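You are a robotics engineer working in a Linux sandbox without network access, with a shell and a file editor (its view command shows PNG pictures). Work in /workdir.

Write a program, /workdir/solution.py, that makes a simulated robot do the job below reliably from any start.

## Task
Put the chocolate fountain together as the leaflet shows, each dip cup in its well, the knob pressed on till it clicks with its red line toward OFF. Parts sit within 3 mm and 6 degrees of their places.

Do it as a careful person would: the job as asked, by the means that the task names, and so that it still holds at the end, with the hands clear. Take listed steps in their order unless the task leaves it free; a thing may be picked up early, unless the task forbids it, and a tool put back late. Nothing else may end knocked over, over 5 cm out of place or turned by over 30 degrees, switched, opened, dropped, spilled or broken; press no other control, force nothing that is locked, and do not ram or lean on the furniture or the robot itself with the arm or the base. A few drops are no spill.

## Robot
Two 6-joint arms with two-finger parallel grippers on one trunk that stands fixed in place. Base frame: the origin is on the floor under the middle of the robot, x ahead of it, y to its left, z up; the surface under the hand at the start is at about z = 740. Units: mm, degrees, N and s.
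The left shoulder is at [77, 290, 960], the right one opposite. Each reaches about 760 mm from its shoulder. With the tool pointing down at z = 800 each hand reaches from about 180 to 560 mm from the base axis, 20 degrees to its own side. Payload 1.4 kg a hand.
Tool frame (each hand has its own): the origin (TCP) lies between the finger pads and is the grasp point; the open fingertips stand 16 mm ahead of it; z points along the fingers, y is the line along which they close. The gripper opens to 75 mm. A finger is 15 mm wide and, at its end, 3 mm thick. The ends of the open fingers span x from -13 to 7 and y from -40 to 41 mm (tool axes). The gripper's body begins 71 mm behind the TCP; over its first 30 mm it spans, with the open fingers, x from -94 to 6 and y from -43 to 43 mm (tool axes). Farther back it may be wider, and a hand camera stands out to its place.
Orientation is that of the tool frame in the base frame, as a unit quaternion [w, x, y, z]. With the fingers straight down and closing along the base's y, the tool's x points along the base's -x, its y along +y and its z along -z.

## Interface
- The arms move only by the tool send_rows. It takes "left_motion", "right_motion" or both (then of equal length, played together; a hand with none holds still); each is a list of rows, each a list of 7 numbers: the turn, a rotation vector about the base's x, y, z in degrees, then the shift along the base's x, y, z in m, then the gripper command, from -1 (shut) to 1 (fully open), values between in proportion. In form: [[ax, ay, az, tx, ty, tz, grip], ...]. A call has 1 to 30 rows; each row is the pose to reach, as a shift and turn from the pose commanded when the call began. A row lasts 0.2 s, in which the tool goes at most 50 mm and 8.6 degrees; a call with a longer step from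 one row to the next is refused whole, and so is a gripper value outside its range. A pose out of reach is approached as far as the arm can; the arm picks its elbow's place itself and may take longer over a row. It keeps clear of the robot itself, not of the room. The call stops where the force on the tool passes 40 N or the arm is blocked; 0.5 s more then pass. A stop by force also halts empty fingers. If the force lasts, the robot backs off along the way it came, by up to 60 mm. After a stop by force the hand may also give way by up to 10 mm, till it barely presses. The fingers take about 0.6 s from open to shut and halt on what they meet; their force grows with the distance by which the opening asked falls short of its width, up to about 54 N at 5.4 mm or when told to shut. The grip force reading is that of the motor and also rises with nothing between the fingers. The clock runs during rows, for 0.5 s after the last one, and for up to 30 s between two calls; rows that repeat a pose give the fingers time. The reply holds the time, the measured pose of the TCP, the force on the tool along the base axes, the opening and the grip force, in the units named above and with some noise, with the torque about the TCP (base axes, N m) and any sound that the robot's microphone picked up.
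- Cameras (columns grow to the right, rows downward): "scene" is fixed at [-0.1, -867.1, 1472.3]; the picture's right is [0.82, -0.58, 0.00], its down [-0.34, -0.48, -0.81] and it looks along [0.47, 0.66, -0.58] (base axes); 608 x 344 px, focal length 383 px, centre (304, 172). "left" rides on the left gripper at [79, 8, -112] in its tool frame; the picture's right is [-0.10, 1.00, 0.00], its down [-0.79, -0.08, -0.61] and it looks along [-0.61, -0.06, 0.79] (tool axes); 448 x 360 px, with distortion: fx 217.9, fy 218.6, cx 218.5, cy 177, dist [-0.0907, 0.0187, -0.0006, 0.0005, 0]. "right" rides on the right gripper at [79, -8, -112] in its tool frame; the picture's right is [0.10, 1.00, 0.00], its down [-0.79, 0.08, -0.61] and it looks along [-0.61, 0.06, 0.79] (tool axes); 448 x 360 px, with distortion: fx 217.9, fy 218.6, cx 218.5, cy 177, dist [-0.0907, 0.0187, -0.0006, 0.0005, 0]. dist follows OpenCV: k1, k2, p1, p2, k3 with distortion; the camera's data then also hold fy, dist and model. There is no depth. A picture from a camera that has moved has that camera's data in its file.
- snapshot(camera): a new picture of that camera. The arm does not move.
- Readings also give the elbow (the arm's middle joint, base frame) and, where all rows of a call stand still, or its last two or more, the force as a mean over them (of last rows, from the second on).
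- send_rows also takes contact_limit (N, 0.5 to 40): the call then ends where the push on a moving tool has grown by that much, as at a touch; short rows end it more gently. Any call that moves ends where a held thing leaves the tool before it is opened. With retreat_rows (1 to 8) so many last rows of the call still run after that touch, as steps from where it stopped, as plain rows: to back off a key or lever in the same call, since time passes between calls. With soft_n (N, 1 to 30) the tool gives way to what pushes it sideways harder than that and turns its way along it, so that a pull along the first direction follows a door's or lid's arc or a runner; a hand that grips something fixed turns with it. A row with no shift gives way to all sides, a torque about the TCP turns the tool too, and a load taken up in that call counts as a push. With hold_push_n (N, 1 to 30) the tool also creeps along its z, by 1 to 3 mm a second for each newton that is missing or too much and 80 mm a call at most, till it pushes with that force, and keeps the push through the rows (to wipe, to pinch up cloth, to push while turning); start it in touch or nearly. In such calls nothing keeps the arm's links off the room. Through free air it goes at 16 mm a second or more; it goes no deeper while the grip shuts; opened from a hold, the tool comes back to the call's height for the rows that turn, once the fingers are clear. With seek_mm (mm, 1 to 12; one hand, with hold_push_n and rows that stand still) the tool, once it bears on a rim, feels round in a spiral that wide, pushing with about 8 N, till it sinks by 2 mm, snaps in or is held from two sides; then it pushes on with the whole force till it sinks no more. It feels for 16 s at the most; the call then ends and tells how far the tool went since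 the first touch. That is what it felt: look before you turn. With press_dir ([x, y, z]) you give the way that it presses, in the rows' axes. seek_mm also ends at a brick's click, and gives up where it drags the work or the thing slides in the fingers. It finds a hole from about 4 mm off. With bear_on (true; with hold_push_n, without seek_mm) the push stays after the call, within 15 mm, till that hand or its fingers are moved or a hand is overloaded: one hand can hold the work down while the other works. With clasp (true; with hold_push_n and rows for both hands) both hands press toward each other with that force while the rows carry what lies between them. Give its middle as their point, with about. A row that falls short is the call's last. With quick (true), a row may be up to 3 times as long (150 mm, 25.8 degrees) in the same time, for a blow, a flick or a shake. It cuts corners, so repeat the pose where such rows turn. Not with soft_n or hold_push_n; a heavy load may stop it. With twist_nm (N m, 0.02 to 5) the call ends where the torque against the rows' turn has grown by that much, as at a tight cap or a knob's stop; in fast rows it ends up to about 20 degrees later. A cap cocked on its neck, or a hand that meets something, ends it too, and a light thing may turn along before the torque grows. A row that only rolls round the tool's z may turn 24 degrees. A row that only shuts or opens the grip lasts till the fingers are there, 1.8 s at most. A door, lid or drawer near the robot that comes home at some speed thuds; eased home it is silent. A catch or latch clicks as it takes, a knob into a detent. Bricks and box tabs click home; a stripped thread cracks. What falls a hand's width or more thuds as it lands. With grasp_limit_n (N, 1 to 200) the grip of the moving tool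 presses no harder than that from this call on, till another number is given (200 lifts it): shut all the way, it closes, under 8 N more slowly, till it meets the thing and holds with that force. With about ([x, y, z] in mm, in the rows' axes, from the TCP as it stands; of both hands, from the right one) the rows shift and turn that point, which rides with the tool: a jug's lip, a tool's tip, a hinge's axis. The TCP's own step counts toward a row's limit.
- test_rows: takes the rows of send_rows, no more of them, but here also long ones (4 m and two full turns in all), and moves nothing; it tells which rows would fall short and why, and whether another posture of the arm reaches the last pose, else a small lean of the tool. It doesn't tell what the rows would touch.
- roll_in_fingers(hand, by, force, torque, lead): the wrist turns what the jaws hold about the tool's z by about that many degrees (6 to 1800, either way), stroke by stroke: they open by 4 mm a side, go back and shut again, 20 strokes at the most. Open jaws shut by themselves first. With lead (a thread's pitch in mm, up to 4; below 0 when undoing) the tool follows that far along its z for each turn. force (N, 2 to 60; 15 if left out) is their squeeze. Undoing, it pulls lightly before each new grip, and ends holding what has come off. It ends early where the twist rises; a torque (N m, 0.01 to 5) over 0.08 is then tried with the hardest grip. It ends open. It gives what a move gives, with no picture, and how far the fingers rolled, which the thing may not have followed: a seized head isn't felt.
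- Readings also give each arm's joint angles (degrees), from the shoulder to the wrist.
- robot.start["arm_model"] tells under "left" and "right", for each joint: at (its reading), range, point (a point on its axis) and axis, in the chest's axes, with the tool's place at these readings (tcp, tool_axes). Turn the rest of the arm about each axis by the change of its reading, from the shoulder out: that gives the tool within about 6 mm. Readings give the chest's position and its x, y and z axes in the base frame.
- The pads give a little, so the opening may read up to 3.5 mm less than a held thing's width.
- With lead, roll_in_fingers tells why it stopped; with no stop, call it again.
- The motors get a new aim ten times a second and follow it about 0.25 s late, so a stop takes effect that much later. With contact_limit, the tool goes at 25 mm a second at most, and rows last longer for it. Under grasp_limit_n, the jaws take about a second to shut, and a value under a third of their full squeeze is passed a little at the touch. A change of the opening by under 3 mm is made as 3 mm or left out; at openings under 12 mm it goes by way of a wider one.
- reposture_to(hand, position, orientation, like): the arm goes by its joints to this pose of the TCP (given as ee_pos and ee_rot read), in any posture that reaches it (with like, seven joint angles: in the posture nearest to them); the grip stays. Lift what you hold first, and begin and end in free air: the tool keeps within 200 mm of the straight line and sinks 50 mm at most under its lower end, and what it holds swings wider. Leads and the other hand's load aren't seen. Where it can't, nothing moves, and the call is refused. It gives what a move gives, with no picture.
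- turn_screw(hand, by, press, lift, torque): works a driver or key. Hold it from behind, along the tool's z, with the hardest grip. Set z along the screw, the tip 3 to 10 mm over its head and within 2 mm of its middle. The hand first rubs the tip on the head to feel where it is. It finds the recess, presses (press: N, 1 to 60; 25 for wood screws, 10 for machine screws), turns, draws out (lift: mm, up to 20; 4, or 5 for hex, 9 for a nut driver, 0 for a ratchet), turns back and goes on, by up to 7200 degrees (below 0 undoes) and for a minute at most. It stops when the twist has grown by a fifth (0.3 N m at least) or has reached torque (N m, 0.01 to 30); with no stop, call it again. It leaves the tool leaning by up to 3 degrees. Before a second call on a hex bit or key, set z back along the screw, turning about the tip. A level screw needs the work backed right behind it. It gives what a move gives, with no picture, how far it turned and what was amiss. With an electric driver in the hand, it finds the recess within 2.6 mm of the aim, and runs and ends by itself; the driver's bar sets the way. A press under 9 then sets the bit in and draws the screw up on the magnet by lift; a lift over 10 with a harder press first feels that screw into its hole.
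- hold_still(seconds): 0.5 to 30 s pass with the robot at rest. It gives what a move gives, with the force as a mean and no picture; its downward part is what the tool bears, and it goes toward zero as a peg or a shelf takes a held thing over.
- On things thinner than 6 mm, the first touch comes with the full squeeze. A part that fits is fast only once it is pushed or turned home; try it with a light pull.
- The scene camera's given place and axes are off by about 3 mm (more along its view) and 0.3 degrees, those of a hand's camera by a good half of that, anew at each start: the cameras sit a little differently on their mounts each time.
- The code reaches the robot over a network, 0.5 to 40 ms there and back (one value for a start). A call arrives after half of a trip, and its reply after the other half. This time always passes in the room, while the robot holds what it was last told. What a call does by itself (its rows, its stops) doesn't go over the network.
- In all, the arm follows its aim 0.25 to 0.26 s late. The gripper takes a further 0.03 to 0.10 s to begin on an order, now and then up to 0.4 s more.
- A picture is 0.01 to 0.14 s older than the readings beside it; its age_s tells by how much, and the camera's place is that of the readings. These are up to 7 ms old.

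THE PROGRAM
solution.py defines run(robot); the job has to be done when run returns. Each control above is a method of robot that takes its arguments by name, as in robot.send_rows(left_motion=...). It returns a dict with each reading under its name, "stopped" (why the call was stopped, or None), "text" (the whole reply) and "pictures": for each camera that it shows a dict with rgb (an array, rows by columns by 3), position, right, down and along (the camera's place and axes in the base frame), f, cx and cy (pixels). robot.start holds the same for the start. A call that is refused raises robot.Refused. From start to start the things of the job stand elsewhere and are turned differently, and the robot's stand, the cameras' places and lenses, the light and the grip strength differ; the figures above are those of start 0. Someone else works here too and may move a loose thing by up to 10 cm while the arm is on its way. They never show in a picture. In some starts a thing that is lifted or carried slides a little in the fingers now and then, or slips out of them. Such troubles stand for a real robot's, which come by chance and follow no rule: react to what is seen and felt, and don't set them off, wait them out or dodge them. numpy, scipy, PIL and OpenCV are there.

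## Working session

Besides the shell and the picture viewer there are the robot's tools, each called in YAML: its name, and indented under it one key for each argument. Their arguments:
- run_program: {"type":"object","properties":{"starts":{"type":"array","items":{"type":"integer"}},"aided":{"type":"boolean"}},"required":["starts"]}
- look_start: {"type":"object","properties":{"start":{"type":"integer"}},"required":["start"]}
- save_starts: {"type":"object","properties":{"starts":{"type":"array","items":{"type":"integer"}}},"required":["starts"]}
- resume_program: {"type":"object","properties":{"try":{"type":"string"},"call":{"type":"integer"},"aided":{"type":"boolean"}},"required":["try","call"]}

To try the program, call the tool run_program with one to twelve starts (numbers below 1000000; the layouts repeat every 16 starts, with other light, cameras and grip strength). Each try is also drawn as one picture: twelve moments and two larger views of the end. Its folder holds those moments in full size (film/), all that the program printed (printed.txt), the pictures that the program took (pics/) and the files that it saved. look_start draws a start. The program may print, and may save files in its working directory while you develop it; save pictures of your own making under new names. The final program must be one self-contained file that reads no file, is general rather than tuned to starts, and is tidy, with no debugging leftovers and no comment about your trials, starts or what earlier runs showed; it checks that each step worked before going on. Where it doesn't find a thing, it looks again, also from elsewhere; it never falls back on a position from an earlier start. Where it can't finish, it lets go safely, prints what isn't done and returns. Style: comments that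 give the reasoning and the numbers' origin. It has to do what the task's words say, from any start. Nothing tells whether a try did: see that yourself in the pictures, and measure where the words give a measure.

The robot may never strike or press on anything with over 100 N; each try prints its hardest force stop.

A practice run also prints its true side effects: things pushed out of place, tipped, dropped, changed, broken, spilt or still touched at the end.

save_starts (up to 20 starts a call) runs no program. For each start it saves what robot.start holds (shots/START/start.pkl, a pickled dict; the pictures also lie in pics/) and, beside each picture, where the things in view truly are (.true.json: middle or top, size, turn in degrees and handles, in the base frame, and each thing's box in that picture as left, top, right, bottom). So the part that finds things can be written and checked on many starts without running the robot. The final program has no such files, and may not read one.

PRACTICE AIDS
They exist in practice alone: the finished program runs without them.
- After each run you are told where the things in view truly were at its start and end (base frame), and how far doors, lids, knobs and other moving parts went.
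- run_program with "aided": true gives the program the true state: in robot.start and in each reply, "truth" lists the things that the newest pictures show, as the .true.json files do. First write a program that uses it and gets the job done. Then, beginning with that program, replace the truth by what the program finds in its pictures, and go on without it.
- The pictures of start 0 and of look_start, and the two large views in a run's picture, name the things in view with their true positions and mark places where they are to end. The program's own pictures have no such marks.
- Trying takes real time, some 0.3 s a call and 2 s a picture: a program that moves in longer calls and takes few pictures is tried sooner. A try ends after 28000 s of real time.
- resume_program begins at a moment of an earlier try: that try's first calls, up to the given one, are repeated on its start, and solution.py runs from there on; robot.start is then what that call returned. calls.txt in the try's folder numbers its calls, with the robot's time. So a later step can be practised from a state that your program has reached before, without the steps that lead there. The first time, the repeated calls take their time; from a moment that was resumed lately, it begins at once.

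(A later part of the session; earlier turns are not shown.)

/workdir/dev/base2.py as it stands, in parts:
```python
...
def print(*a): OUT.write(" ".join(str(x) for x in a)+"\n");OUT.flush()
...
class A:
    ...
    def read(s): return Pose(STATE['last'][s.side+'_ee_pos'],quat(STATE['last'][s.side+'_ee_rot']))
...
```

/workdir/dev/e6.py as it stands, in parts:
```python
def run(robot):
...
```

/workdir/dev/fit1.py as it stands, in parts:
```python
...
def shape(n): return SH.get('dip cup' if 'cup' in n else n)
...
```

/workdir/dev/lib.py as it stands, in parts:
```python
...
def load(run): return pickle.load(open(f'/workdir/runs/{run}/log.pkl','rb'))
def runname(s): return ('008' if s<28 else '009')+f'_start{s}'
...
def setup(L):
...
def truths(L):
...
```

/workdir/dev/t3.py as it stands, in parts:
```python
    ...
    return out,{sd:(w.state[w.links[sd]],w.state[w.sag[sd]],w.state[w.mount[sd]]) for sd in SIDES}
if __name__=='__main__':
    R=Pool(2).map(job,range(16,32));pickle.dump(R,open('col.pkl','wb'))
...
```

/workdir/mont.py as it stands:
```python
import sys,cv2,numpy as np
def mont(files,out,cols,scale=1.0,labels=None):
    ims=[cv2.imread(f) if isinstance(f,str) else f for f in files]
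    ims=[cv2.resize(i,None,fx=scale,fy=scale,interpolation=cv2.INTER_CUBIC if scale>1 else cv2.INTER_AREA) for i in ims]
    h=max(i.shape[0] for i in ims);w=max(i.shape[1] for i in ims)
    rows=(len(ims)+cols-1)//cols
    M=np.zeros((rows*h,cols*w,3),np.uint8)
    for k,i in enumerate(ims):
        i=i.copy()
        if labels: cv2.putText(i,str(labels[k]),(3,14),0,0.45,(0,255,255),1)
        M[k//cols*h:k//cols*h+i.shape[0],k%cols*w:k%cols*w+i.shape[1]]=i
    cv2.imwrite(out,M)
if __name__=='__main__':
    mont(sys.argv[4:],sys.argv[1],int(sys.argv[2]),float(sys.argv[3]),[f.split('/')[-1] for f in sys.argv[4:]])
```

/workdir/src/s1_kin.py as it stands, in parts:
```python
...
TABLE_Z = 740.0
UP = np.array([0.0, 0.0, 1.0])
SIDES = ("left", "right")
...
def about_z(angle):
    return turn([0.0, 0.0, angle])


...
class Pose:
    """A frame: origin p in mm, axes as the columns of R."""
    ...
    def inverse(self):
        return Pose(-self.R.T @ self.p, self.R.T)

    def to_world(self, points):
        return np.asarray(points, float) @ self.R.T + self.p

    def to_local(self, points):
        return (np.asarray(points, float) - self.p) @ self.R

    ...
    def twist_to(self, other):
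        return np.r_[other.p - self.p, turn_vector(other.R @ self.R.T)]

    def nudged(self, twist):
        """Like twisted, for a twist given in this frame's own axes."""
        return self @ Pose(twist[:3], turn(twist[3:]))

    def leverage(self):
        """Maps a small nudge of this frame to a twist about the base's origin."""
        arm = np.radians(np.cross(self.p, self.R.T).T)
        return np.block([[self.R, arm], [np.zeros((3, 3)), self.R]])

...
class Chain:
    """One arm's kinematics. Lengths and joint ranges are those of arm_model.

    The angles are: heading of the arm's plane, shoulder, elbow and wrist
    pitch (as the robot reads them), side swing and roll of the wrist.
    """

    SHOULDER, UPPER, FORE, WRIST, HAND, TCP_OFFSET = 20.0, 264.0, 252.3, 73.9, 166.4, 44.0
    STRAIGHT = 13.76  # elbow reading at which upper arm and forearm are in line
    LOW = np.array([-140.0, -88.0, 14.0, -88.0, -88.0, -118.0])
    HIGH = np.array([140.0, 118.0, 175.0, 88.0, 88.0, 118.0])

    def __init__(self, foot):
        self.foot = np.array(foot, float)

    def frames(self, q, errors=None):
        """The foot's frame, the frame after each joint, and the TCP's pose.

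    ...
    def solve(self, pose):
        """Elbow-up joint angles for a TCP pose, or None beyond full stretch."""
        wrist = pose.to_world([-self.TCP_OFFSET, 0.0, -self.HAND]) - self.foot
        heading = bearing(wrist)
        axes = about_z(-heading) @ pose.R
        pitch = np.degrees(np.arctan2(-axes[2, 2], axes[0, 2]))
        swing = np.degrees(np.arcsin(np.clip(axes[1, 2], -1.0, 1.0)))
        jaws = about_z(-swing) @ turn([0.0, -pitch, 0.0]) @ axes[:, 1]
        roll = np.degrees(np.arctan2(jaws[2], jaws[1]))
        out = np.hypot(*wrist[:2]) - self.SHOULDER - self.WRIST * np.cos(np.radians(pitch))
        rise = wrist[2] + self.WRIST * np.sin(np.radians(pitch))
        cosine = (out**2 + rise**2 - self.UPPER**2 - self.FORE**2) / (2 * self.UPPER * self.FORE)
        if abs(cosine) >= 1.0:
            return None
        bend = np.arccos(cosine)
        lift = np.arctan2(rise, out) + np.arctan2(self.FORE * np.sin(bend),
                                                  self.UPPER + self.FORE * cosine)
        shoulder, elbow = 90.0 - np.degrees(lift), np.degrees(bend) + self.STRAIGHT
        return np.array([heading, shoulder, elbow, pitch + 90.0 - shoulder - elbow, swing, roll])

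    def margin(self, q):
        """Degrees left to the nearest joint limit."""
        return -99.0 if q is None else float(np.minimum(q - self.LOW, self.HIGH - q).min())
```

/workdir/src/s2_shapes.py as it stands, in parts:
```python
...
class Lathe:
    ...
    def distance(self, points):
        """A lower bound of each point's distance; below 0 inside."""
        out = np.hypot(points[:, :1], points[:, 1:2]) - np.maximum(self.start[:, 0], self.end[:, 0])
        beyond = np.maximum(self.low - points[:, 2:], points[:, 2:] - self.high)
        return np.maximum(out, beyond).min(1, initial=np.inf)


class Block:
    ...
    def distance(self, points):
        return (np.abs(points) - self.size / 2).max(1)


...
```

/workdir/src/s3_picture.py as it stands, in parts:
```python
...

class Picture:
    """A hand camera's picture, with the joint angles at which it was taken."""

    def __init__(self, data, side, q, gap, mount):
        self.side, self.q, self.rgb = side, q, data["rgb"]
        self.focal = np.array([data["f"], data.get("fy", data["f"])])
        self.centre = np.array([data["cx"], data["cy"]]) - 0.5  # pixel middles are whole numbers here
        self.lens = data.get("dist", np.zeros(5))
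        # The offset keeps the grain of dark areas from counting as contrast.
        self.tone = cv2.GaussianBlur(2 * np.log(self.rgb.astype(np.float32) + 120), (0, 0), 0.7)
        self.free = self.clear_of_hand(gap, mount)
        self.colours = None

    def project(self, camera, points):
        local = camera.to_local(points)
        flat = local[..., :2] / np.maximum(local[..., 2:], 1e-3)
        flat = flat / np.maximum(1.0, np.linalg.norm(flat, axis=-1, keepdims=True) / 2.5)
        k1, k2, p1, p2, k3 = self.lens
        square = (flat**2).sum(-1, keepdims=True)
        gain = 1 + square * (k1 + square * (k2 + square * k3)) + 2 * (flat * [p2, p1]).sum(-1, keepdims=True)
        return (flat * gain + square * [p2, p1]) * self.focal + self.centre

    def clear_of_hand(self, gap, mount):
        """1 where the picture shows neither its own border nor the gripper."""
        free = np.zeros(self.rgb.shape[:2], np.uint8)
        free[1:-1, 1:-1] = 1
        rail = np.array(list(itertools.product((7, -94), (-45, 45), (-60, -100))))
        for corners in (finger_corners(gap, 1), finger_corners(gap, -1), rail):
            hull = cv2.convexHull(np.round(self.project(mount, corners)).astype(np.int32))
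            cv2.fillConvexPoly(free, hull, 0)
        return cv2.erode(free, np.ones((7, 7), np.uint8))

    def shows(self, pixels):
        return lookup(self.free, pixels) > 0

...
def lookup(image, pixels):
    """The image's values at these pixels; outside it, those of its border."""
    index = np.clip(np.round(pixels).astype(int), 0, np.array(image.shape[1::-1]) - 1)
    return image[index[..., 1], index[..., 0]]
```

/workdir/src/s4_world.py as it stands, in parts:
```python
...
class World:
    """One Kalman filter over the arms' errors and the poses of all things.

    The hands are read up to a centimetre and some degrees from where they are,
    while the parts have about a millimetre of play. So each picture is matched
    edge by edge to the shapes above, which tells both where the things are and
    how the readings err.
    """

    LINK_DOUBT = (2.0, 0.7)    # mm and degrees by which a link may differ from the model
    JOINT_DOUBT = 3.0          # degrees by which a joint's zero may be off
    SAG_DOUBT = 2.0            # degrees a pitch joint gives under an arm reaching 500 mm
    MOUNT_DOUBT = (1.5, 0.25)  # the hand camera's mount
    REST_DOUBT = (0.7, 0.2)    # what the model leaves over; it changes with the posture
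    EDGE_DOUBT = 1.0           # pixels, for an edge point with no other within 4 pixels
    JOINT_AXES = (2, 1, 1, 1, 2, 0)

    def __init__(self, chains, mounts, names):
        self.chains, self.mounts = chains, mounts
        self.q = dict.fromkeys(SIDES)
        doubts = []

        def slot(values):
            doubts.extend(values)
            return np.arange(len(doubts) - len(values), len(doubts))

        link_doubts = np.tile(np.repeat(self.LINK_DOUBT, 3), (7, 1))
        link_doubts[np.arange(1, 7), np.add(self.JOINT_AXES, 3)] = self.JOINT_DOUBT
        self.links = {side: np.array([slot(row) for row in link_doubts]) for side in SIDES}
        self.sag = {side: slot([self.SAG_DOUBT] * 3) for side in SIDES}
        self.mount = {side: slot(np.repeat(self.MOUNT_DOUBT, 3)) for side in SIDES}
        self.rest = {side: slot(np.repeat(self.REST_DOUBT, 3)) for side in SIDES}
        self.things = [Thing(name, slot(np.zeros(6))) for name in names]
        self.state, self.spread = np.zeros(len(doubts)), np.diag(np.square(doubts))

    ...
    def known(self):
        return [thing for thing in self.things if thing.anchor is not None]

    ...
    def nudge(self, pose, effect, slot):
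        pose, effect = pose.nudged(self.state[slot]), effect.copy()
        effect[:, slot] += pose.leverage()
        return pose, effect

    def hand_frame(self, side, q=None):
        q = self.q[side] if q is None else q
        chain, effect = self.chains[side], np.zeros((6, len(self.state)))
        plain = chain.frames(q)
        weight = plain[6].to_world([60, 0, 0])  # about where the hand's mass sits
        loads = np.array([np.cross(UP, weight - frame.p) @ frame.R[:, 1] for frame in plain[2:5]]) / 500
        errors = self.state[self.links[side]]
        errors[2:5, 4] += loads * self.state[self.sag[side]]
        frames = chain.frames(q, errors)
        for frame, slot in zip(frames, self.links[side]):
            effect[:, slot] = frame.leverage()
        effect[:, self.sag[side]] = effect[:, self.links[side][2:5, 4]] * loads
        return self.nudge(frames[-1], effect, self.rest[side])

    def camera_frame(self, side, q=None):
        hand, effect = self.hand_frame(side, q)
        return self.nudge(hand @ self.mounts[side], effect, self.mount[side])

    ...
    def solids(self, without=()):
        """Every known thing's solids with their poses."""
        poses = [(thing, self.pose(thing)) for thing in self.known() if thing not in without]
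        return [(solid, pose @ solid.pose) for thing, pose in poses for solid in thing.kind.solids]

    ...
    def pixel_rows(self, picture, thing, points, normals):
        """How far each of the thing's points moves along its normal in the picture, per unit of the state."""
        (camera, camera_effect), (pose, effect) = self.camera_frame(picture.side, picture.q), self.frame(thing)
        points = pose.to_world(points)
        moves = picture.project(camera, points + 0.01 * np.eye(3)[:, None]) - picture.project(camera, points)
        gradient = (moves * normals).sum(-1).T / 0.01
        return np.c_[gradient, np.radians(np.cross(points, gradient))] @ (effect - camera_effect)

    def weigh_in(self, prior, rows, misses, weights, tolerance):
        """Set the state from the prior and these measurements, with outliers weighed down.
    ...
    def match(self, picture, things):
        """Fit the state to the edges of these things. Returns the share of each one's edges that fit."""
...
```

```bash
cd /workdir/dev; python3 -c "
from lib import *
R=pickle.load(open('col.pkl','rb'))
for r in R: print(r[0][0]['s'],r[1]['left'][0][0],r[1]['right'][0][0])
st=pickle.load(open('../shots/3/start.pkl','rb'));print(st['arm_model']['left']['joints'][0] if 'joints' in st['arm_model']['left'] else st['arm_model']['left']);print(st.keys())
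print({k:v for k,v in st['pictures']['left'].items() if k!='rgb'})
"
```

```text
16 [ 0.55 -0.59 -0.1  -0.08 -0.7  -0.03] [-9.67 -1.13 -0.2   0.27 -0.16  0.  ]
17 [ 5.37 -2.61 -0.2   0.02 -1.2  -0.  ] [-8.85 -2.24 -0.52 -0.32  0.76  0.05]
18 [-2.79  0.57 -0.07 -0.09 -0.68 -0.02] [-5.69  0.69 -0.19  0.34 -0.8  -0.  ]
19 [ 1.14  0.29 -0.06  0.04 -0.97 -0.01] [-4.49  2.67 -0.08  0.51 -0.74  0.05]
20 [ 5.78  0.12 -0.08 -0.06 -0.82  0.01] [-9.4   1.03 -0.06 -0.06 -0.13 -0.  ]
21 [-7.79  0.43 -0.37  0.35 -0.19 -0.11] [-1.35 -2.02 -0.08  0.03 -1.03 -0.01]
22 [-4.97 -0.36 -0.27  0.28 -0.32  0.04] [ 2.18 -1.56 -0.32  0.12 -0.35 -0.01]
23 [ 8.37 -0.22  0.04  0.13 -1.14  0.03] [ 5.83 -4.92 -0.38  0.27 -0.9   0.01]
24 [-8.76  3.49 -0.27  0.19 -0.35 -0.03] [ 4.39  0.16 -0.25  0.37 -1.15 -0.01]
25 [ 2.49 -4.15  0.08 -0.3  -1.53 -0.07] [-5.01 -0.7  -0.13  0.03 -0.8   0.  ]
26 [ 9.49  0.46  0.08 -0.17 -0.67  0.01] [-2.42  0.17 -0.17  0.27 -0.18  0.01]
27 [ 7.86  2.2   0.02  0.16 -0.79  0.01] [10.26  1.91 -0.29  0.03 -1.33 -0.03]
28 [ 5.15 -0.76 -0.03 -0.13 -1.09 -0.02] [-3.45 -1.63 -0.06  0.26 -0.69  0.04]
29 [ 8.    1.21 -0.08  0.18 -1.13  0.02] [ 7.02  3.07 -0.07  0.16 -1.44  0.03]
30 [-0.52  1.23 -0.04  0.06 -0.61  0.02] [ 5.23 -2.18 -0.36  0.2  -1.3   0.01]
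31 [-4.01 -0.42 -0.45 -0.12 -1.2  -0.06] [ 6.19  0.96 -0.06 -0.11 -1.4   0.05]
{'at': [12.53, 8.45, 0.0, 91.69, 79.7, 89.59, 12.53], 'range': [[-148.0, 173.0], [-88.0, 118.0], [0.0, 0.0], [2.0, 175.0], [-88.0, 88.0], [2.0, 178.0], [-118.0, 118.0]], 'point': [[60.0, 300.0, -40.9], [79.5, 295.6, 0.0], [79.5, 295.6, 0.0], [117.4, 287.2, 261.1], [363.1, 232.6, 277.1], [401.9, 224.0, 203.2], [363.4, 232.3, 167.8]], 'axis': [[0.0, 0.0, -1.0], [0.2169, 0.9762, 0.0], [0.0, 0.0, 0.0], [0.2169, 0.9762, 0.0], [0.2169, 0.9762, 0.0], [0.9762, -0.2169, 0.0027], [-0.0011, 0.0075, 1.0]], 'slides': [False, False, False, False, False, False, False], 'tcp': [319.5, 231.3, 36.7], 'tool_axes': [[-1.0, -0.0001, -0.0011], [-0.0001, 1.0, -0.0075], [0.0011, -0.0075, -1.0]]}
dict_keys(['stopped', 'text', 'clock', 'left_ee_pos', 'left_ee_rot', 'left_force', 'left_moment', 'left_finger_gap', 'left_gripper_force', 'left_joint angles', 'left_elbow', 'right_ee_pos', 'right_ee_rot', 'right_force', 'right_moment', 'right_finger_gap', 'right_gripper_force', 'right_joint angles', 'right_elbow', 'chest position', 'chest axes', 'pictures', 'arm_model'])
{'position': array([ 240.1,  238.8, 1109.3]), 'right': array([ 0.1 ,  1.  , -0.01]), 'down': array([ 0.79, -0.07,  0.61]), 'along': array([ 0.61, -0.06, -0.79]), 'f': 217.9, 'cx': 218.5, 'cy': 177.0, 'fy': 218.6, 'dist': array([-0.09,  0.02, -0.  ,  0.  ,  0.  ]), 'model': 'radial', 'age_s': 0.037}
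```

```bash
cd /workdir/dev; python3 - <<'E'
s=open('../src/s4_world.py').read()
s=s.replace("    LINK_DOUBT = (2.0, 0.7) ","    FOOT_DOUBT = (7.0, 1.0)    # mm and degrees by which an arm's foot may differ from the model\n    LINK_DOUBT = (2.0, 0.7) ").replace("# mm and degrees by which a link may differ from the model","# the same for each link")
s=s.replace("        link_doubts[np.arange(1, 7)","        link_doubts[0] = np.repeat(self.FOOT_DOUBT, 3)\n        link_doubts[np.arange(1, 7)")
open('../src/s4_world.py','w').write(s)
E
cat > t4.py <<'E'
from lib import *
R=pickle.load(open('col.pkl','rb'));F={};K=['table']+list(KINDS);rng=np.random.default_rng(0)
for r in R:
  for sd in SIDES:
    es=[e for e in r[0] if e['side']==sd]
    lg=[np.log(cv2.GaussianBlur(e['rgb'].astype(np.float32),(0,0),1.0)[::2,::2]+10) for e in es]
    ref=np.median(np.concatenate([l[e['lab']==0] for l,e in zip(lg,es)]),0)
    for l,e in zip(lg,es):
        d=l-ref;f=np.stack([d[...,0]-d[...,1],d[...,2]-d[...,1],d.mean(-1)],-1)
        for k,n in enumerate(K):
            a=f[e['lab']==k]
            if len(a):F.setdefault(n,[]).append(a[rng.integers(len(a),size=min(len(a),300))])
ims=[]
for n in K:
    a=np.concatenate(F[n]);print(n.ljust(13),len(a),np.median(a,0),a.std(0),np.percentile(a,3,0),np.percentile(a,97,0))
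cols={'table':(0,160,0),'base':(30,60,120),'long sleeve':(30,60,120),'crown':(30,60,120),'holder':(60,140,200),'knob':(200,255,255),'short sleeve':(200,255,255),'basin':(150,150,150),'large tier':(150,150,150),'small tier':(150,150,150),'teal cup':(200,200,0),'pink cup':(200,120,255),'purple cup':(255,0,120),'yellow cup':(0,230,255)}
for ax in (1,2):
    im=np.zeros((800,800,3),np.uint8)
    for n,c in cols.items():
        a=np.concatenate(F[n]);a=a[rng.integers(len(a),size=3000)]
        u=np.clip((a[:,0]*260+400).astype(int),0,799);v=np.clip((400-a[:,ax]*260).astype(int),0,799);im[v,u]=c
    ims.append(im)
mont(ims,'../v/a.png',2);pickle.dump(F,open('F.pkl','wb'))
E
python3 t4.py
```

```text
table         57600 [-0.01 -0.   -0.01] [0.07 0.04 0.2 ] [-0.05 -0.07 -0.43] [0.25 0.11 0.33]
base          42330 [ 0.52 -0.01 -0.89] [0.1  0.06 0.33] [ 0.28 -0.11 -1.7 ] [ 0.66  0.13 -0.47]
leaflet       40601 [0.17 0.16 0.39] [0.1  0.1  0.48] [ 0.12 -0.01 -0.96] [0.47 0.21 0.77]
holder        17019 [ 0.36 -0.18  0.  ] [0.05 0.07 0.27] [ 0.28 -0.31 -0.53] [ 0.44 -0.03  0.46]
knob          1148 [0.22 0.1  0.36] [0.04 0.03 0.21] [ 0.15  0.03 -0.21] [0.31 0.13 0.57]
basin         17773 [ 0.19  0.17 -0.08] [0.06 0.05 0.3 ] [ 0.06  0.03 -0.68] [0.26 0.23 0.43]
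long sleeve   7582 [ 0.44 -0.07 -1.27] [0.12 0.08 0.31] [ 0.15 -0.16 -1.99] [ 0.62  0.11 -0.82]
short sleeve  9956 [0.2  0.06 0.06] [0.03 0.04 0.34] [ 0.14 -0.03 -0.87] [0.25 0.11 0.41]
large tier    20076 [ 0.2   0.13 -0.06] [0.06 0.06 0.27] [ 0.07 -0.01 -0.71] [0.27 0.22 0.37]
medium tier   15899 [0.17 0.18 0.14] [0.05 0.07 0.32] [ 0.01 -0.04 -0.74] [0.23 0.24 0.57]
small tier    8577 [0.17 0.16 0.03] [0.07 0.08 0.37] [-0.08 -0.07 -0.94] [0.24 0.24 0.55]
crown         7703 [ 0.5   0.03 -1.18] [0.09 0.08 0.26] [ 0.32 -0.12 -1.69] [ 0.67  0.18 -0.74]
auger         770 [0.16 0.19 0.7 ] [0.02 0.01 0.13] [0.12 0.16 0.4 ] [0.22 0.22 0.95]
teal cup      7111 [-0.81  0.23 -0.75] [0.21 0.04 0.57] [-1.07  0.16 -1.82] [-0.25  0.29  0.07]
pink cup      6412 [ 0.76  0.45 -0.18] [0.17 0.07 0.57] [ 0.57  0.35 -1.45] [1.15 0.6  0.61]
purple cup    8983 [ 0.47  0.87 -0.69] [0.08 0.13 0.54] [ 0.32  0.63 -1.83] [0.61 1.08 0.06]
yellow cup    8148 [ 0.39 -1.05 -0.46] [0.08 0.21 0.52] [ 0.28 -1.4  -1.51] [ 0.57 -0.6   0.33]
```

View /workdir/v/a.png

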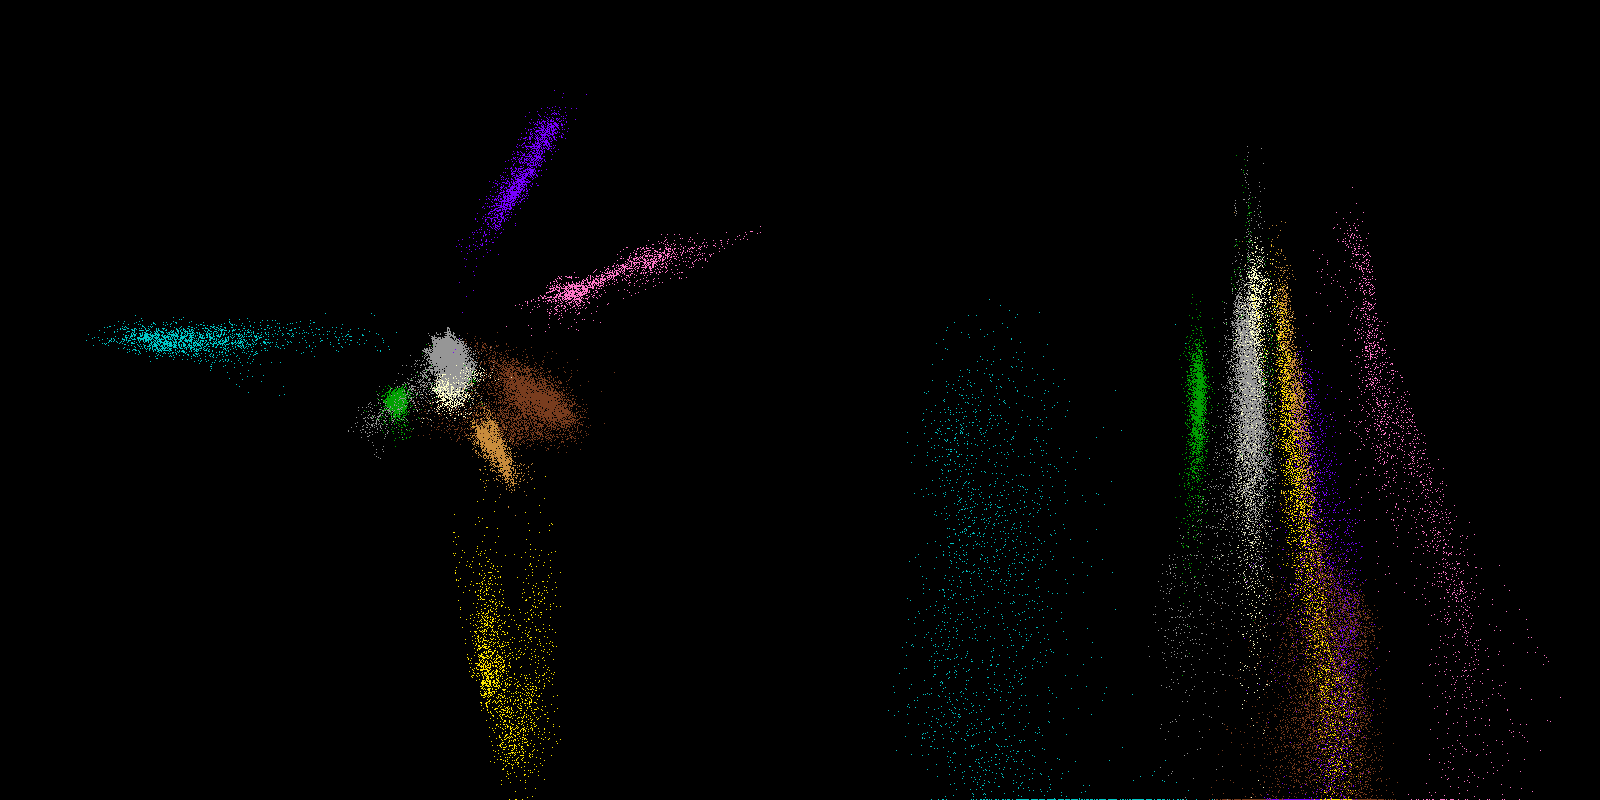

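```bash
cd /workdir/src; python3 - <<'E'
s=open('s3_picture.py').read()
s=s.replace('''class Picture:
''','''# Logarithms of red/green, blue/green and brightness, less those of the table top, which takes
# out the light and each camera's cast: mean and spread, as sampled on the things themselves.
COLOURS = {"table": ((0.0, 0.0, -0.05), (0.05, 0.05, 0.35)),
           "pale": ((0.19, 0.13, 0.1), (0.06, 0.07, 0.5)),
           "dark": ((0.5, -0.01, -1.0), (0.12, 0.09, 0.4)),
           "wood": ((0.36, -0.18, 0.0), (0.06, 0.07, 0.3)),
           "teal": ((-0.8, 0.23, -0.7), (0.25, 0.07, 0.6)),
           "pink": ((0.76, 0.45, -0.2), (0.18, 0.09, 0.6)),
           "purple": ((0.47, 0.87, -0.7), (0.1, 0.16, 0.6)),
           "yellow": ((0.39, -1.05, -0.5), (0.1, 0.25, 0.6))}
LABELS = {colour: label for label, colour in enumerate(COLOURS)}
TABLE, UNSEEN = LABELS["table"], -1


class Picture:
''')
s=s.replace('''        self.colours = None
''','''        logs = np.log(cv2.GaussianBlur(self.rgb.astype(np.float32), (0, 0), 0.8) + 10)
        self.hue = logs @ np.array([[1, 0, 1 / 3], [-1, -1, 1 / 3], [0, 1, 1 / 3]], np.float32)
        self.labels = None

    def label(self, table_hue):
        """Give each pixel its likeliest colour."""
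        costs = [(((self.hue - table_hue - mean) / spread)**2 + 2 * np.log(spread)).sum(-1)
                 for mean, spread in np.array(list(COLOURS.values()), np.float32)]
        self.labels = np.where(self.free, np.argmin(costs, axis=0), UNSEEN).astype(np.int8)

    def labels_at(self, camera, points):
        return lookup(self.labels, self.project(camera, points))
''')
open('s3_picture.py','w').write(s)
E
cat > s5_find.py <<'E'


# ----------------------------------------------------------------- finding

CELL = 3.0  # mm between the places of the table that are tried
AREA = np.stack(np.meshgrid(np.arange(200, 860, CELL), np.arange(-780, 700, CELL), [TABLE_Z],
                            indexing="ij"), -1)[:, :, 0]  # all that either hand can reach, and a margin
ON_TABLE = np.array([1.0, 1.0, 0.0, 0.0, 0.0, 0.0])  # a standing thing can only be elsewhere in x and y


def table_hue(world, pictures):
    """The commonest colour on the middle of the table."""
    points = AREA[30:170:4, 100:420:4].reshape(-1, 3)
    pixels = [picture.project(world.camera(picture), points) for picture in pictures]
    hues = np.vstack([lookup(picture.hue, at[picture.shows(at)]) for picture, at in zip(pictures, pixels)])
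    hue = np.median(hues, axis=0)
    for reach in (0.15, 0.1, 0.06):
        hue = np.median(hues[np.linalg.norm((hues - hue)[:, :2], axis=1) < reach], axis=0)
    return hue


def outline_scores(picture, camera, kind, places):
    """How well a round part standing at each place explains the colours, from 0 to 1.

    Seen from the camera, each of its rings covers a disc of the table. Just inside
    the outline of these discs has to be the part's colour, just outside the table's.
    """
    rings = np.vstack([solid.corners for solid in kind.solids])
    height = camera.p[2] - places[0, 2]
    growth = height / (height - rings[:, 1])
    angles = np.linspace(0, 2 * np.pi, 20, endpoint=False)
    ways = np.c_[np.cos(angles), np.sin(angles), 0 * angles]
    away = (places - camera.p) * [1, 1, 0]
    ahead = (away @ ways.T)[..., None]
    outermost = (ahead * (growth - 1) + rings[:, 0] * growth).argmax(-1)[..., None]
    outline = places[:, None] + away[:, None] * (growth[outermost] - 1) + ways * (rings[:, 0] * growth)[outermost]
    margin = ways * (2.4 + 0.03 * kind.radius) * np.hypot(1, ahead / height)
    outside, inside, deeper = (picture.labels_at(camera, outline + side * margin) for side in (1.2, -1, -2.2))
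    own, seen = LABELS[kind.colour], (outside != UNSEEN) & (inside != UNSEEN)
    fits = (inside == own) * (0.5 + 0.5 * (deeper == own)) * (outside != own) * (0.6 + 0.4 * (outside == TABLE))
    return (fits * seen).sum(1) / np.maximum(seen.sum(1), 0.8 * len(ways))


def sightings(world, picture, kind, places):
    """The places, with their scores, at which the picture seems to show a part of this kind."""
    camera = world.camera(picture)
    # Farther off, or from lower down, parts are too small or hide each other.
    places = places[np.linalg.norm(places - camera.p, axis=1) < 2.0 * (camera.p[2] - TABLE_Z - 0.7 * kind.height)]
    for x, y in ((0, 0.7), (0, -0.7), (-0.7, 0)):
        probes = places + [x * kind.radius, y * kind.radius, kind.height / 3]
        places = places[picture.labels_at(camera, probes) != TABLE]
    places = places[picture.labels_at(camera, places + [-0.5 * kind.radius, 0, 3]) == LABELS[kind.colour]]
    found = []
    scores = outline_scores(picture, camera, kind, places) if len(places) else np.zeros(1)
    while scores.max() > 0.5:
        near = np.linalg.norm(places - places[scores.argmax()], axis=1) < kind.radius + 10
        top = near & (scores > scores.max() - 0.1)
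        found.append((places[top].mean(0), scores.max()))
        scores[near] = 0
    return found


def find_round_parts(world, pictures, things, tolerance):
    """Put each of these things where most pictures agree that it stands, within `tolerance` mm.

    The best supported go first, so that two parts alike in colour don't claim one place.
    """
    places = AREA.reshape(-1, 3)
    for thing in things:
        thing.anchor = None
    seen = {kind: [(picture, *sighting) for picture in pictures
                   for sighting in sightings(world, picture, kind, places)]
            for kind in {thing.kind for thing in things}}
    offers = []
    for kind, found in seen.items():
        for _, place, _ in found:
            group = [other for other in found if np.linalg.norm(other[1] - place) < tolerance]
            offers.append((sum((score - 0.4)**2 for _, _, score in group), kind, place, group))
    marks = []
    for support, kind, place, group in sorted(offers, key=lambda offer: -offer[0]):
        waiting = [thing for thing in things if thing.kind is kind and thing.anchor is None]
        probe = place[None] + 5 * UP
        room = min((solid.distance(pose.to_local(probe))[0] for solid, pose in world.solids()), default=np.inf)
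        if waiting and support > 0.04 and room > 0.6 * kind.radius:
            world.put(waiting[0], Pose(place), 30 * ON_TABLE)
            marks += [(picture, waiting[0], picture.project(world.camera(picture), spot + kind.height / 2 * UP))
                      for picture, spot, _ in group]
    fit_marks(world, marks)


def fit_marks(world, marks):
    """Fit the state to the pixels at which things' middles were sighted, good to about 3 pixels."""
    prior, spread = world.state.copy(), world.spread
    for tolerance in (8.0, 4.0, 2.0) if marks else ():
        rows, misses = [], []
        for picture, thing, pixel in marks:
            middle = thing.kind.height / 2 * UP
            rows.extend(world.pixel_rows(picture, thing, np.array([middle, middle]), np.eye(2)))
            misses.extend(pixel - picture.project(world.camera(picture), world.pose(thing).to_world(middle)))
        spread = world.weigh_in(prior, np.array(rows), np.array(misses), np.full(len(rows), 1 / 9), tolerance)
    world.spread = spread


def colour_map(world, pictures, colour, height):
    """For each cell of the area, the share of the pictures that show this colour at this height."""
    votes, views = np.zeros(AREA.shape[:2], np.float32), np.full(AREA.shape[:2], 0.01, np.float32)
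    for picture in pictures:
        labels = picture.labels_at(world.camera(picture), AREA + height * UP)
        votes += labels == LABELS[colour]
        views += labels != UNSEEN
    return votes / views


def find_rectangle(shares, depth, width, yaws, sides):
    """The pose at which a rectangle best covers a colour map, and a score up to 1.

    `sides` lists the outward directions of the sides along which the colour has to end.
    """
    reach = np.arange(-int(np.hypot(depth, width) / 2 / CELL) - 5, int(np.hypot(depth, width) / 2 / CELL) + 6)
    cells = np.stack(np.meshgrid(reach, reach, indexing="ij"), -1) * CELL
    best = None, 0.0
    for yaw in yaws:
        local = cells @ about_z(yaw)[:2, :2]
        beyond = np.abs(local) - [depth / 2, width / 2]
        kernel = np.zeros(cells.shape[:2], np.float32)
        for side in sides:
            facing = (local @ side > 0) & (beyond @ np.abs(side[::-1]) < 0)
            for sign in (1, -1):
                band = facing & (np.abs(sign * (beyond @ np.abs(side)) - 5) < 5)
                kernel -= sign * band / band.sum() / len(sides)
        scores = cv2.filter2D(shares, -1, kernel, borderType=cv2.BORDER_REPLICATE)
        if scores.max() > best[1]:
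            best = Pose(AREA.reshape(-1, 3)[scores.argmax()], about_z(yaw)), scores.max()
    return best


def find_square_things(world, pictures, things):
    """Put the base, the auger's holder (with the auger in it) and the leaflet where they show."""
    around = np.array([(-1, 0), (0, 1), (0, -1), (1, 0)])
    doubt = 4 * ON_TABLE + [0, 0, 0, 0, 0, 2]
    for thing in things:
        shares = colour_map(world, pictures, thing.kind.colour, 20 if thing.name == "base" else 4)
        if thing.name == "base":
            pose, score = find_rectangle(shares, *PLATE[:2], range(-90, 90, 2), around)
        elif thing.name == "holder":
            pose, score = find_rectangle(shares, 80, 80, range(-45, 45, 5), around)
        else:  # of the leaflet only a strip along its foot is sought; it faces the robot
            pose, score = find_rectangle(shares, 30, 420, range(-30, 31, 2), around[:3])
            pose = pose and pose @ Pose([-15, 0, 0])
        if score < 0.4:
            continue
        if thing.name == "base":  # the plate looks the same both ways round, but the housing is off its middle
            dark = colour_map(world, pictures, "pale", HOUSING_TOP)
            cells = [np.round((pose.to_world([x + dx, dy, 0]) - AREA[0, 0])[:2] / CELL).astype(int)
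                     for x in (HOUSING_X, -HOUSING_X) for dx, dy in ((14, 0), (-14, 0), (0, 14), (0, -14))]
            steel = np.array([dark[tuple(cell)] for cell in cells]).reshape(2, 4).sum(1)
            print("steel", steel)  #dbg
            pose = pose @ Pose([0, 0, 0], about_z(180 * steel.argmax()))
        print(thing.name, score)  #dbg
        world.put(thing, pose, doubt)
        if thing.name == "holder":
            world.put(world["auger"], Pose([0, 0, 8]), [1.5, 1.5, 0, 1, 1, 0], thing)
E
cd ../dev; cat > t5.py <<'E'
from lib import *
from multiprocessing import Pool
import io,contextlib
def report(w,L):
    o=[]
    for n,P in truths(L):
        c=[t for t in w.known() if t.name==n]
        if not c:o.append((n,None));continue
        t=min(c,key=lambda t:np.linalg.norm(w.pose(t).p-P.p));o.append((n,w.pose(t).p-P.p,P,w.pose(t)))
    G=[a for a in o if a[1] is not None and a[0] not in('leaflet','holder','auger') and np.linalg.norm(a[1])<40]
    A=np.array([a[2].p[:2] for a in G]);B=np.array([a[3].p[:2] for a in G]);a,b=A-A.mean(0),B-B.mean(0);ang=np.degrees(np.arctan2((a[:,0]*b[:,1]-a[:,1]*b[:,0]).sum(),(a*b).sum()))
    G=Pose(np.r_[B.mean(0),0],about_z(ang))@Pose(np.r_[-A.mean(0),0]);s='gauge %s %.1f:'%(B.mean(0)-A.mean(0),ang)
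    for a in o:
        if a[1] is None:s+=' MISSING '+a[0];continue
        e=(G@a[2]).twist_to(a[3]);s+=' %s %.1f'%(a[0][:4],np.hypot(*e[:2]))
        if a[0] in('base','leaflet'):s+='/%.1f'%e[5]
    return s
def job(s):
  f=io.StringIO()
  with contextlib.redirect_stdout(f):
    L=load(runname(s));w,pics=setup(L);pics=[p for p in pics if p.tag=='survey'];t0=time.time()
    for sd in SIDES:
        h=table_hue(w,[p for p in pics if p.side==sd])
        for p in pics:
            if p.side==sd:p.label(h)
    rnd=[t for t in w.things if t.name not in('base','leaflet','holder','auger')]
    find_round_parts(w,pics,rnd,45);r1=report(w,L)
    find_round_parts(w,pics,rnd,12);r2=report(w,L)
    find_square_things(w,pics,[w[n] for n in('base','holder','leaflet')]);r3=report(w,L)
    for p in pics:w.match(p,w.known())
    r4=report(w,L)
  return f"{s} {time.time()-t0:.0f}s "+f.getvalue().replace('\n','; ')+'\n  '+'\n  '.join([r1,r3,r4] if len(sys.argv)>1 else [r4])
if __name__=='__main__':
    for r in Pool(2).imap(job,[int(a) for a in sys.argv[1:]] or range(16,32)):print(r)
E
export OMP_NUM_THREADS=1 OPENBLAS_NUM_THREADS=1; time python3 t5.py 16 22
```

```text
16 22s steel [3. 0.]; base 0.6113905; holder 0.48501566; leaflet 0.7381244; 
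  gauge [-4.74  5.12] 0.4: MISSING base basi 3.0 long 2.0 larg 4.6 shor 334.8 medi 1.4 shor 3.8 smal 3.9 MISSING auger crow 1.4 pink 2.0 teal 6.7 yell 2.0 purp 3.1 knob 2.2 MISSING leaflet MISSING holder
  gauge [-4.3   4.85] 0.4: base 2.4/0.6 basi 1.9 long 1.6 larg 3.5 shor 2.2 medi 1.8 shor 2.0 smal 2.8 auge 5.8 crow 1.7 pink 1.7 teal 5.3 yell 1.3 purp 2.3 knob 1.5 leaf 4.6/-0.4 hold 5.8
  gauge [-6.38  5.49] 0.8: base 0.2/0.0 basi 0.7 long 0.6 larg 0.6 shor 0.4 medi 0.8 shor 0.4 smal 1.5 auge 1.6 crow 1.0 pink 1.0 teal 3.1 yell 0.4 purp 0.8 knob 0.9 leaf 2.7/-0.3 hold 1.0
22 22s steel [0.37 3.37]; base 0.5414808; holder 0.41074884; leaflet 0.5362446; 
  gauge [-0.27  5.66] 0.6: MISSING base basi 0.5 long 0.4 larg 2.8 shor 1.7 medi 0.8 shor 1.8 smal 1.3 MISSING auger crow 1.8 pink 1.7 teal 1.6 yell 0.8 purp 1.9 knob 0.9 MISSING holder MISSING leaflet
  gauge [-0.15  5.7 ] 0.6: base 1.1/0.4 basi 0.2 long 0.6 larg 3.0 shor 1.8 medi 1.2 shor 1.4 smal 0.8 auge 4.9 crow 1.4 pink 1.3 teal 1.9 yell 1.2 purp 1.3 knob 1.0 hold 4.9 leaf 4.0/0.4
  gauge [-1.45  6.01] 0.3: base 0.3/-0.1 basi 0.5 long 1.5 larg 1.5 shor 0.6 medi 1.6 shor 0.6 smal 1.4 auge 1.4 crow 1.3 pink 1.7 teal 1.2 yell 1.3 purp 1.1 knob 2.0 hold 2.1 leaf 2.3/0.1
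real	0m22.579s
user	0m43.315s
sys	0m0.898s
```

```bash
cd /workdir/dev; export OMP_NUM_THREADS=1 OPENBLAS_NUM_THREADS=1; python3 -c "
import cProfile,pstats,t5
cProfile.run('t5.job(16)','/tmp/p');pstats.Stats('/tmp/p').sort_stats('cumtime').print_stats(16)" | tail -22 | cut -c1-150
```

```text
   Ordered by: cumulative time
   List reduced from 314 to 16 due to restriction <16>

   ncalls  tottime  percall  cumtime  percall filename:lineno(function)
        1    0.000    0.000   22.800   22.800 {built-in method builtins.exec}
        1    0.000    0.000   22.800   22.800 <string>:1(<module>)
        1    0.001    0.001   22.800   22.800 /workdir/dev/t5.py:18(job)
        2    0.006    0.003   18.555    9.278 /workdir/src/s5_find.py:63(find_round_parts)
      288    1.133    0.004   17.594    0.061 /workdir/src/s5_find.py:44(sightings)
     1977    0.018    0.000   13.967    0.007 /workdir/src/s3_picture.py:40(labels_at)
     4591    5.588    0.001   12.535    0.003 /workdir/src/s3_picture.py:43(project)
      259    1.663    0.006   10.009    0.039 /workdir/src/s5_find.py:22(outline_scores)
     1036    0.180    0.000    8.101    0.008 /workdir/src/s5_find.py:38(<genexpr>)
    44869    6.180    0.000    6.180    0.000 {method 'reduce' of 'numpy.ufunc' objects}
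    26968    0.016    0.000    3.925    0.000 {method 'sum' of 'numpy.ndarray' objects}
       12    0.080    0.007    2.355    0.196 /workdir/src/s4_world.py:165(match)
     1405    0.006    0.000    1.609    0.001 /workdir/src/s4_world.py:101(camera_frame)
     2205    0.519    0.000    1.545    0.001 /workdir/src/s3_picture.py:81(lookup)
```

```bash
cd /workdir/src; python3 - <<'E'
s=open('s3_picture.py').read()
a=s.index("        local = camera.to_local(points)");b=s.index("    def clear_of_hand")
s=s[:a]+'''        x, y, z = np.moveaxis(camera.to_local(points), -1, 0)
        z = np.maximum(z, np.hypot(x, y) / 2.5 + 1e-6)  # what lies beside or behind lands outside the picture
        x, y = x / z, y / z
        k1, k2, p1, p2, k3 = self.lens
        square = x * x + y * y
        gain = 1 + square * (k1 + square * (k2 + square * k3)) + 2 * (p2 * x + p1 * y)
        return np.stack([(x * gain + square * p2) * self.focal[0] + self.centre[0],
                         (y * gain + square * p1) * self.focal[1] + self.centre[1]], -1)

'''+s[b:]
s=s.replace('''    index = np.clip(np.round(pixels).astype(int), 0, np.array(image.shape[1::-1]) - 1)
    return image[index[..., 1], index[..., 0]]''','''    index = (pixels + 0.5).astype(np.int32)
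    return image[index[..., 1].clip(0, image.shape[0] - 1), index[..., 0].clip(0, image.shape[1] - 1)]''')
open('s3_picture.py','w').write(s)
s=open('s5_find.py').read()
a=s.index("    # Farther off, or from");b=s.index("    found = []")
s=s[:a]+'''    # Farther off, or from lower down, parts are too small or hide each other.
    range_limit = 2.0 * (camera.p[2] - TABLE_Z - 0.7 * kind.height)
    places = places[np.einsum("ij,ij->i", places - camera.p, places - camera.p) < range_limit**2]
    places = places[picture.labels_at(camera, places + [-0.6 * kind.radius, 0, 3]) == LABELS[kind.colour]]
    for y in (-0.7, 0.7):
        places = places[picture.labels_at(camera, places + [0, y * kind.radius, kind.height / 3]) != TABLE]
    beside = places[:, None] + np.array([(0, 1, 0), (0, -1, 0), (-1, 0, 0)]) * (kind.radius + 10)
    places = places[(picture.labels_at(camera, beside) == TABLE).any(1)]
'''+s[b:]
s=s.replace("    rings = np.vstack([solid.corners for solid in kind.solids])","    rings = np.vstack([solid.corners for solid in kind.solids])")
open('s5_find.py','w').write(s)
E
cd ../dev; export OMP_NUM_THREADS=1 OPENBLAS_NUM_THREADS=1; time python3 t5.py
```

```text
16 6s steel [3.12 0.  ]; base 0.6126299; holder 0.48151103; leaflet 0.7399622; 
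  gauge [-6.33  5.55] 0.8: base 0.2/0.0 basi 0.6 long 0.6 larg 0.6 shor 0.4 medi 0.8 shor 0.4 smal 1.5 auge 1.5 crow 1.0 pink 1.0 teal 3.2 yell 0.3 purp 0.8 knob 0.9 leaf 2.6/-0.3 hold 1.0
17 6s steel [2.37 0.  ]; base 0.65493244; holder 0.6109624; leaflet 0.6014607; 
  gauge [-6.57  7.36] 0.9: base 0.4/-0.6 basi 0.6 long 0.6 larg 0.8 shor 0.8 medi 1.5 shor 1.5 smal 1.4 auge 3.3 crow 0.6 pink 1.5 teal 2.4 yell 0.8 purp 1.8 knob 0.7 hold 2.4 leaf 2.6/0.1
18 6s steel [3.25 0.  ]; base 0.5288619; holder 0.5494003; leaflet 0.62563497; 
  gauge [-3.22  4.92] 0.7: base 0.2/-0.1 basi 1.3 long 0.7 larg 0.2 shor 0.8 medi 1.7 shor 1.0 smal 1.9 auge 2.0 crow 1.3 pink 0.8 teal 0.1 yell 1.5 purp 3.1 knob 0.7 hold 1.7
19 6s steel [3.85 0.  ]; base 0.5477042; holder 0.46707788; leaflet 0.6548992; 
  gauge [-2.    6.33] 1.2: base 0.4/-0.1 basi 0.8 long 0.9 larg 0.2 shor 1.1 medi 1.2 shor 0.6 smal 1.0 auge 2.5 crow 0.1 pink 2.0 teal 0.8 yell 0.4 purp 0.9 knob 1.1 hold 1.1 leaf 3.1/-0.6
20 6s steel [3. 0.]; base 0.54979026; holder 0.52438146; leaflet 0.5559263; 
  gauge [-5.91  2.46] 0.4: base 0.6/-0.4 basi 0.7 long 0.7 larg 0.9 shor 0.3 medi 1.1 shor 1.3 smal 1.9 auge 0.5 crow 0.8 pink 2.6 teal 3.1 yell 1.6 purp 1.1 knob 1.6 hold 1.5 leaf 4.2/-0.2
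21 6s steel [3.28 0.29]; base 0.5970533; holder 0.5427938; leaflet 0.50781983; 
  gauge [-11.45  -3.41] -0.7: base 1.3/-0.6 basi 0.4 long 0.7 larg 3.2 shor 0.8 medi 1.1 shor 1.5 smal 1.3 auge 2.8 crow 1.0 pink 2.1 teal 2.9 yell 2.2 purp 1.6 knob 1.3 hold 1.4 leaf 2.0/0.5
22 6s steel [0.37 3.25]; base 0.53696954; holder 0.40278745; leaflet 0.541915; 
  gauge [-0.84  5.94] 0.4: base 0.3/-0.1 basi 0.5 long 1.4 larg 1.5 shor 0.6 medi 1.6 shor 0.6 smal 1.4 auge 1.1 crow 1.3 pink 1.7 teal 1.3 yell 1.3 purp 1.1 knob 2.0 hold 2.0 leaf 2.4/0.1
23 6s steel [3.25 0.  ]; base 0.50413656; holder 0.49256662; leaflet 0.62367237; 
  gauge [-7.31  6.56] 0.7: base 0.6/-0.6 basi 0.8 long 2.0 larg 0.6 shor 0.8 medi 1.6 shor 1.4 smal 2.1 auge 1.2 crow 1.3 pink 0.6 teal 1.1 yell 2.8 purp 0.7 knob 1.0 hold 1.2 leaf 3.1/-0.6
24 6s steel [3.45 0.  ]; base 0.5611095; holder 0.5888903; leaflet 0.5177631; 
  gauge [-0.54  0.18] 0.0: base 0.3/-0.2 basi 0.5 long 0.2 larg 0.3 shor 0.5 medi 0.6 shor 0.6 smal 1.3 auge 2.7 crow 1.6 pink 0.8 teal 0.7 yell 0.9 purp 1.0 knob 0.2 hold 1.4 leaf 2.6/-0.7
25 6s steel [3.66 0.17]; base 0.58188164; holder 0.56463224; leaflet 0.6658178; 
  gauge [-9.59  2.95] -0.0: base 0.6/-0.0 basi 0.5 long 0.1 larg 0.9 shor 0.2 medi 1.1 shor 0.9 smal 0.6 auge 1.0 crow 0.9 pink 1.2 teal 1.0 yell 0.8 purp 1.0 knob 0.7 hold 0.1 leaf 2.6/0.2
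26 6s steel [4.   0.12]; base 0.51828164; holder 0.52226555; leaflet 0.56864643; 
  gauge [-1.31  4.72] 0.9: base 0.4/0.1 basi 0.7 long 0.6 larg 0.5 shor 1.3 medi 1.6 shor 0.8 smal 1.5 auge 1.5 crow 1.9 pink 3.1 teal 1.7 yell 1.8 purp 0.9 knob 0.9 hold 1.3 leaf 4.3/-0.2
27 6s steel [1.71 1.  ]; base 0.4507965; holder 0.56467897; leaflet 0.49571073; 
  gauge [-0.86 -7.94] -0.7: base 0.6/0.4 basi 0.5 long 1.5 larg 1.3 shor 0.9 medi 0.8 shor 1.6 smal 1.1 auge 0.5 crow 1.0 pink 0.8 teal 1.1 yell 2.4 purp 1.5 knob 1.5 hold 1.3 leaf 4.3/0.1
28 6s steel [3.83 0.4 ]; base 0.6034116; holder 0.6091733; leaflet 0.62079066; 
  gauge [-8.07  2.15] 0.3: base 0.6/-0.3 basi 1.0 long 0.5 larg 0.7 shor 0.2 medi 1.6 shor 1.2 smal 2.2 auge 2.3 crow 1.4 pink 2.0 teal 3.2 yell 2.5 purp 0.6 knob 1.1 hold 1.2 leaf 3.5/0.2
29 6s steel [3.25 0.  ]; base 0.43761924; holder 0.5076149; leaflet 0.4611993; 
  gauge [-0.52 -2.88] 0.4: base 0.7/-0.0 basi 1.3 long 1.8 larg 0.7 shor 1.2 medi 1.3 shor 1.4 smal 1.7 auge 1.6 crow 0.8 pink 1.3 teal 3.0 yell 0.3 purp 1.5 knob 1.4 hold 1.8 leaf 3.6/-0.3
30 6s steel [3. 0.]; base 0.5395399; holder 0.53019774; leaflet 0.5498596; 
  gauge [-4.1   0.75] 0.2: base 0.4/-0.0 basi 0.2 long 0.2 larg 0.8 shor 0.4 medi 0.7 shor 1.2 smal 0.9 auge 1.5 crow 1.2 pink 0.6 teal 3.1 yell 0.5 purp 0.5 knob 1.4 hold 1.0 leaf 4.0/0.2
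31 6s steel [3.59 0.  ]; base 0.54044574; holder 0.590683; leaflet 0.46867025; 
  gauge [-3.66  3.77] 0.2: base 0.3/-0.4 basi 1.1 long 0.4 larg 0.8 shor 1.2 medi 0.5 shor 0.2 smal 1.2 auge 1.2 crow 0.9 pink 1.0 teal 1.1 yell 0.3 purp 1.4 knob 0.8 hold 1.0 leaf 2.7/-0.5
real	0m49.469s
user	1m37.195s
sys	0m0.438s
```

```bash
cd /workdir; df -h . | tail -1; du -sh runs; ls runs/008_start16 runs/008_start16/pics | head -30; cat runs/008_start16/calls.txt | head -8 | cut -c1-200; cd src; python3 - <<'E'
s=open('s1_kin.py').read()
s=s.replace('''"""Elbow-up joint angles for a TCP pose, or None beyond full stretch."""''','''"""Elbow-up joint angles for a TCP pose; beyond reach, those of the stretched arm."""''')
s=s.replace('''        if abs(cosine) >= 1.0:
            return None
        bend = np.arccos(cosine)
''','''        cosine = np.clip(cosine, -1.0, 1.0)
        bend = np.arccos(cosine)
''')
s=s.replace('''        return -99.0 if q is None else float(np.minimum(q - self.LOW, self.HIGH - q).min())''','''        return float(np.minimum(q - self.LOW, self.HIGH - q).min())''')
s=s.replace("    LOW = np.array([-140.0, -88.0, 14.0, -88.0, -88.0, -118.0])","    LOW = np.array([-140.0, -88.0, 22.0, -88.0, -88.0, -118.0])  # a straighter elbow steers poorly")
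open('s1_kin.py','w').write(s)
s=open('s4_world.py').read()
a=s.index("    def hand_frame");b=s.index("    def camera_frame")
s=s[:a]+'''    def link_frames(self, side, q):
        """Where the links truly are at these readings, and the load on each pitch joint."""
        chain = self.chains[side]
        slopes = np.radians(np.cumsum(q[1:4]) - [90.0, 90.0 + chain.STRAIGHT, 90.0])
        spans = np.cos(slopes) * [chain.UPPER, chain.FORE, chain.WRIST + 60.0]  # out to the hand's mass
        loads = np.cumsum(spans[::-1])[::-1] / 500.0
        errors = self.state[self.links[side]]
        errors[2:5, 4] += loads * self.state[self.sag[side]]
        return chain.frames(q, errors), loads

    def joints_for(self, side, pose):
        """The joint readings at which the hand truly has this pose."""
        chain = self.chains[side]
        q = chain.solve(pose)
        for _ in range(3):
            true = self.link_frames(side, q)[0][-1].nudged(self.state[self.rest[side]])
            q = chain.solve(pose @ true.inverse() @ chain.pose(q))
        return q

'''+'''    def hand_frame(self, side, q=None):
        frames, loads = self.link_frames(side, self.q[side] if q is None else q)
        effect = np.zeros((6, len(self.state)))
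        for frame, slot in zip(frames, self.links[side]):
            effect[:, slot] = frame.leverage()
        effect[:, self.sag[side]] = effect[:, self.links[side][2:5, 4]] * loads
        return self.nudge(frames[-1], effect, self.rest[side])

'''+s[b:]
open('s4_world.py','w').write(s)
E
```

```text
/dev/vda        252G  2.0G   80G   3% /
435M	runs
runs/008_start16:
calls.txt
film
film.png
log.pkl
out.txt
pics
printed.txt
solution.py

runs/008_start16/pics:
000_left.json
000_left.png
000_right.json
000_right.png
000_scene.json
000_scene.png
002_left.json
002_left.png
003_right.json
003_right.png
005_left.json
005_left.png
006_right.json
006_right.png
009_left.json
009_left.png
010_right.json
010_right.png
012_left.json
1 2.2 s send_rows
2 2.2 s snapshot
3 2.2 s snapshot
4 4.2 s send_rows
5 4.2 s snapshot
6 4.3 s snapshot
7 6.3 s send_rows
8 6.3 s snapshot
```

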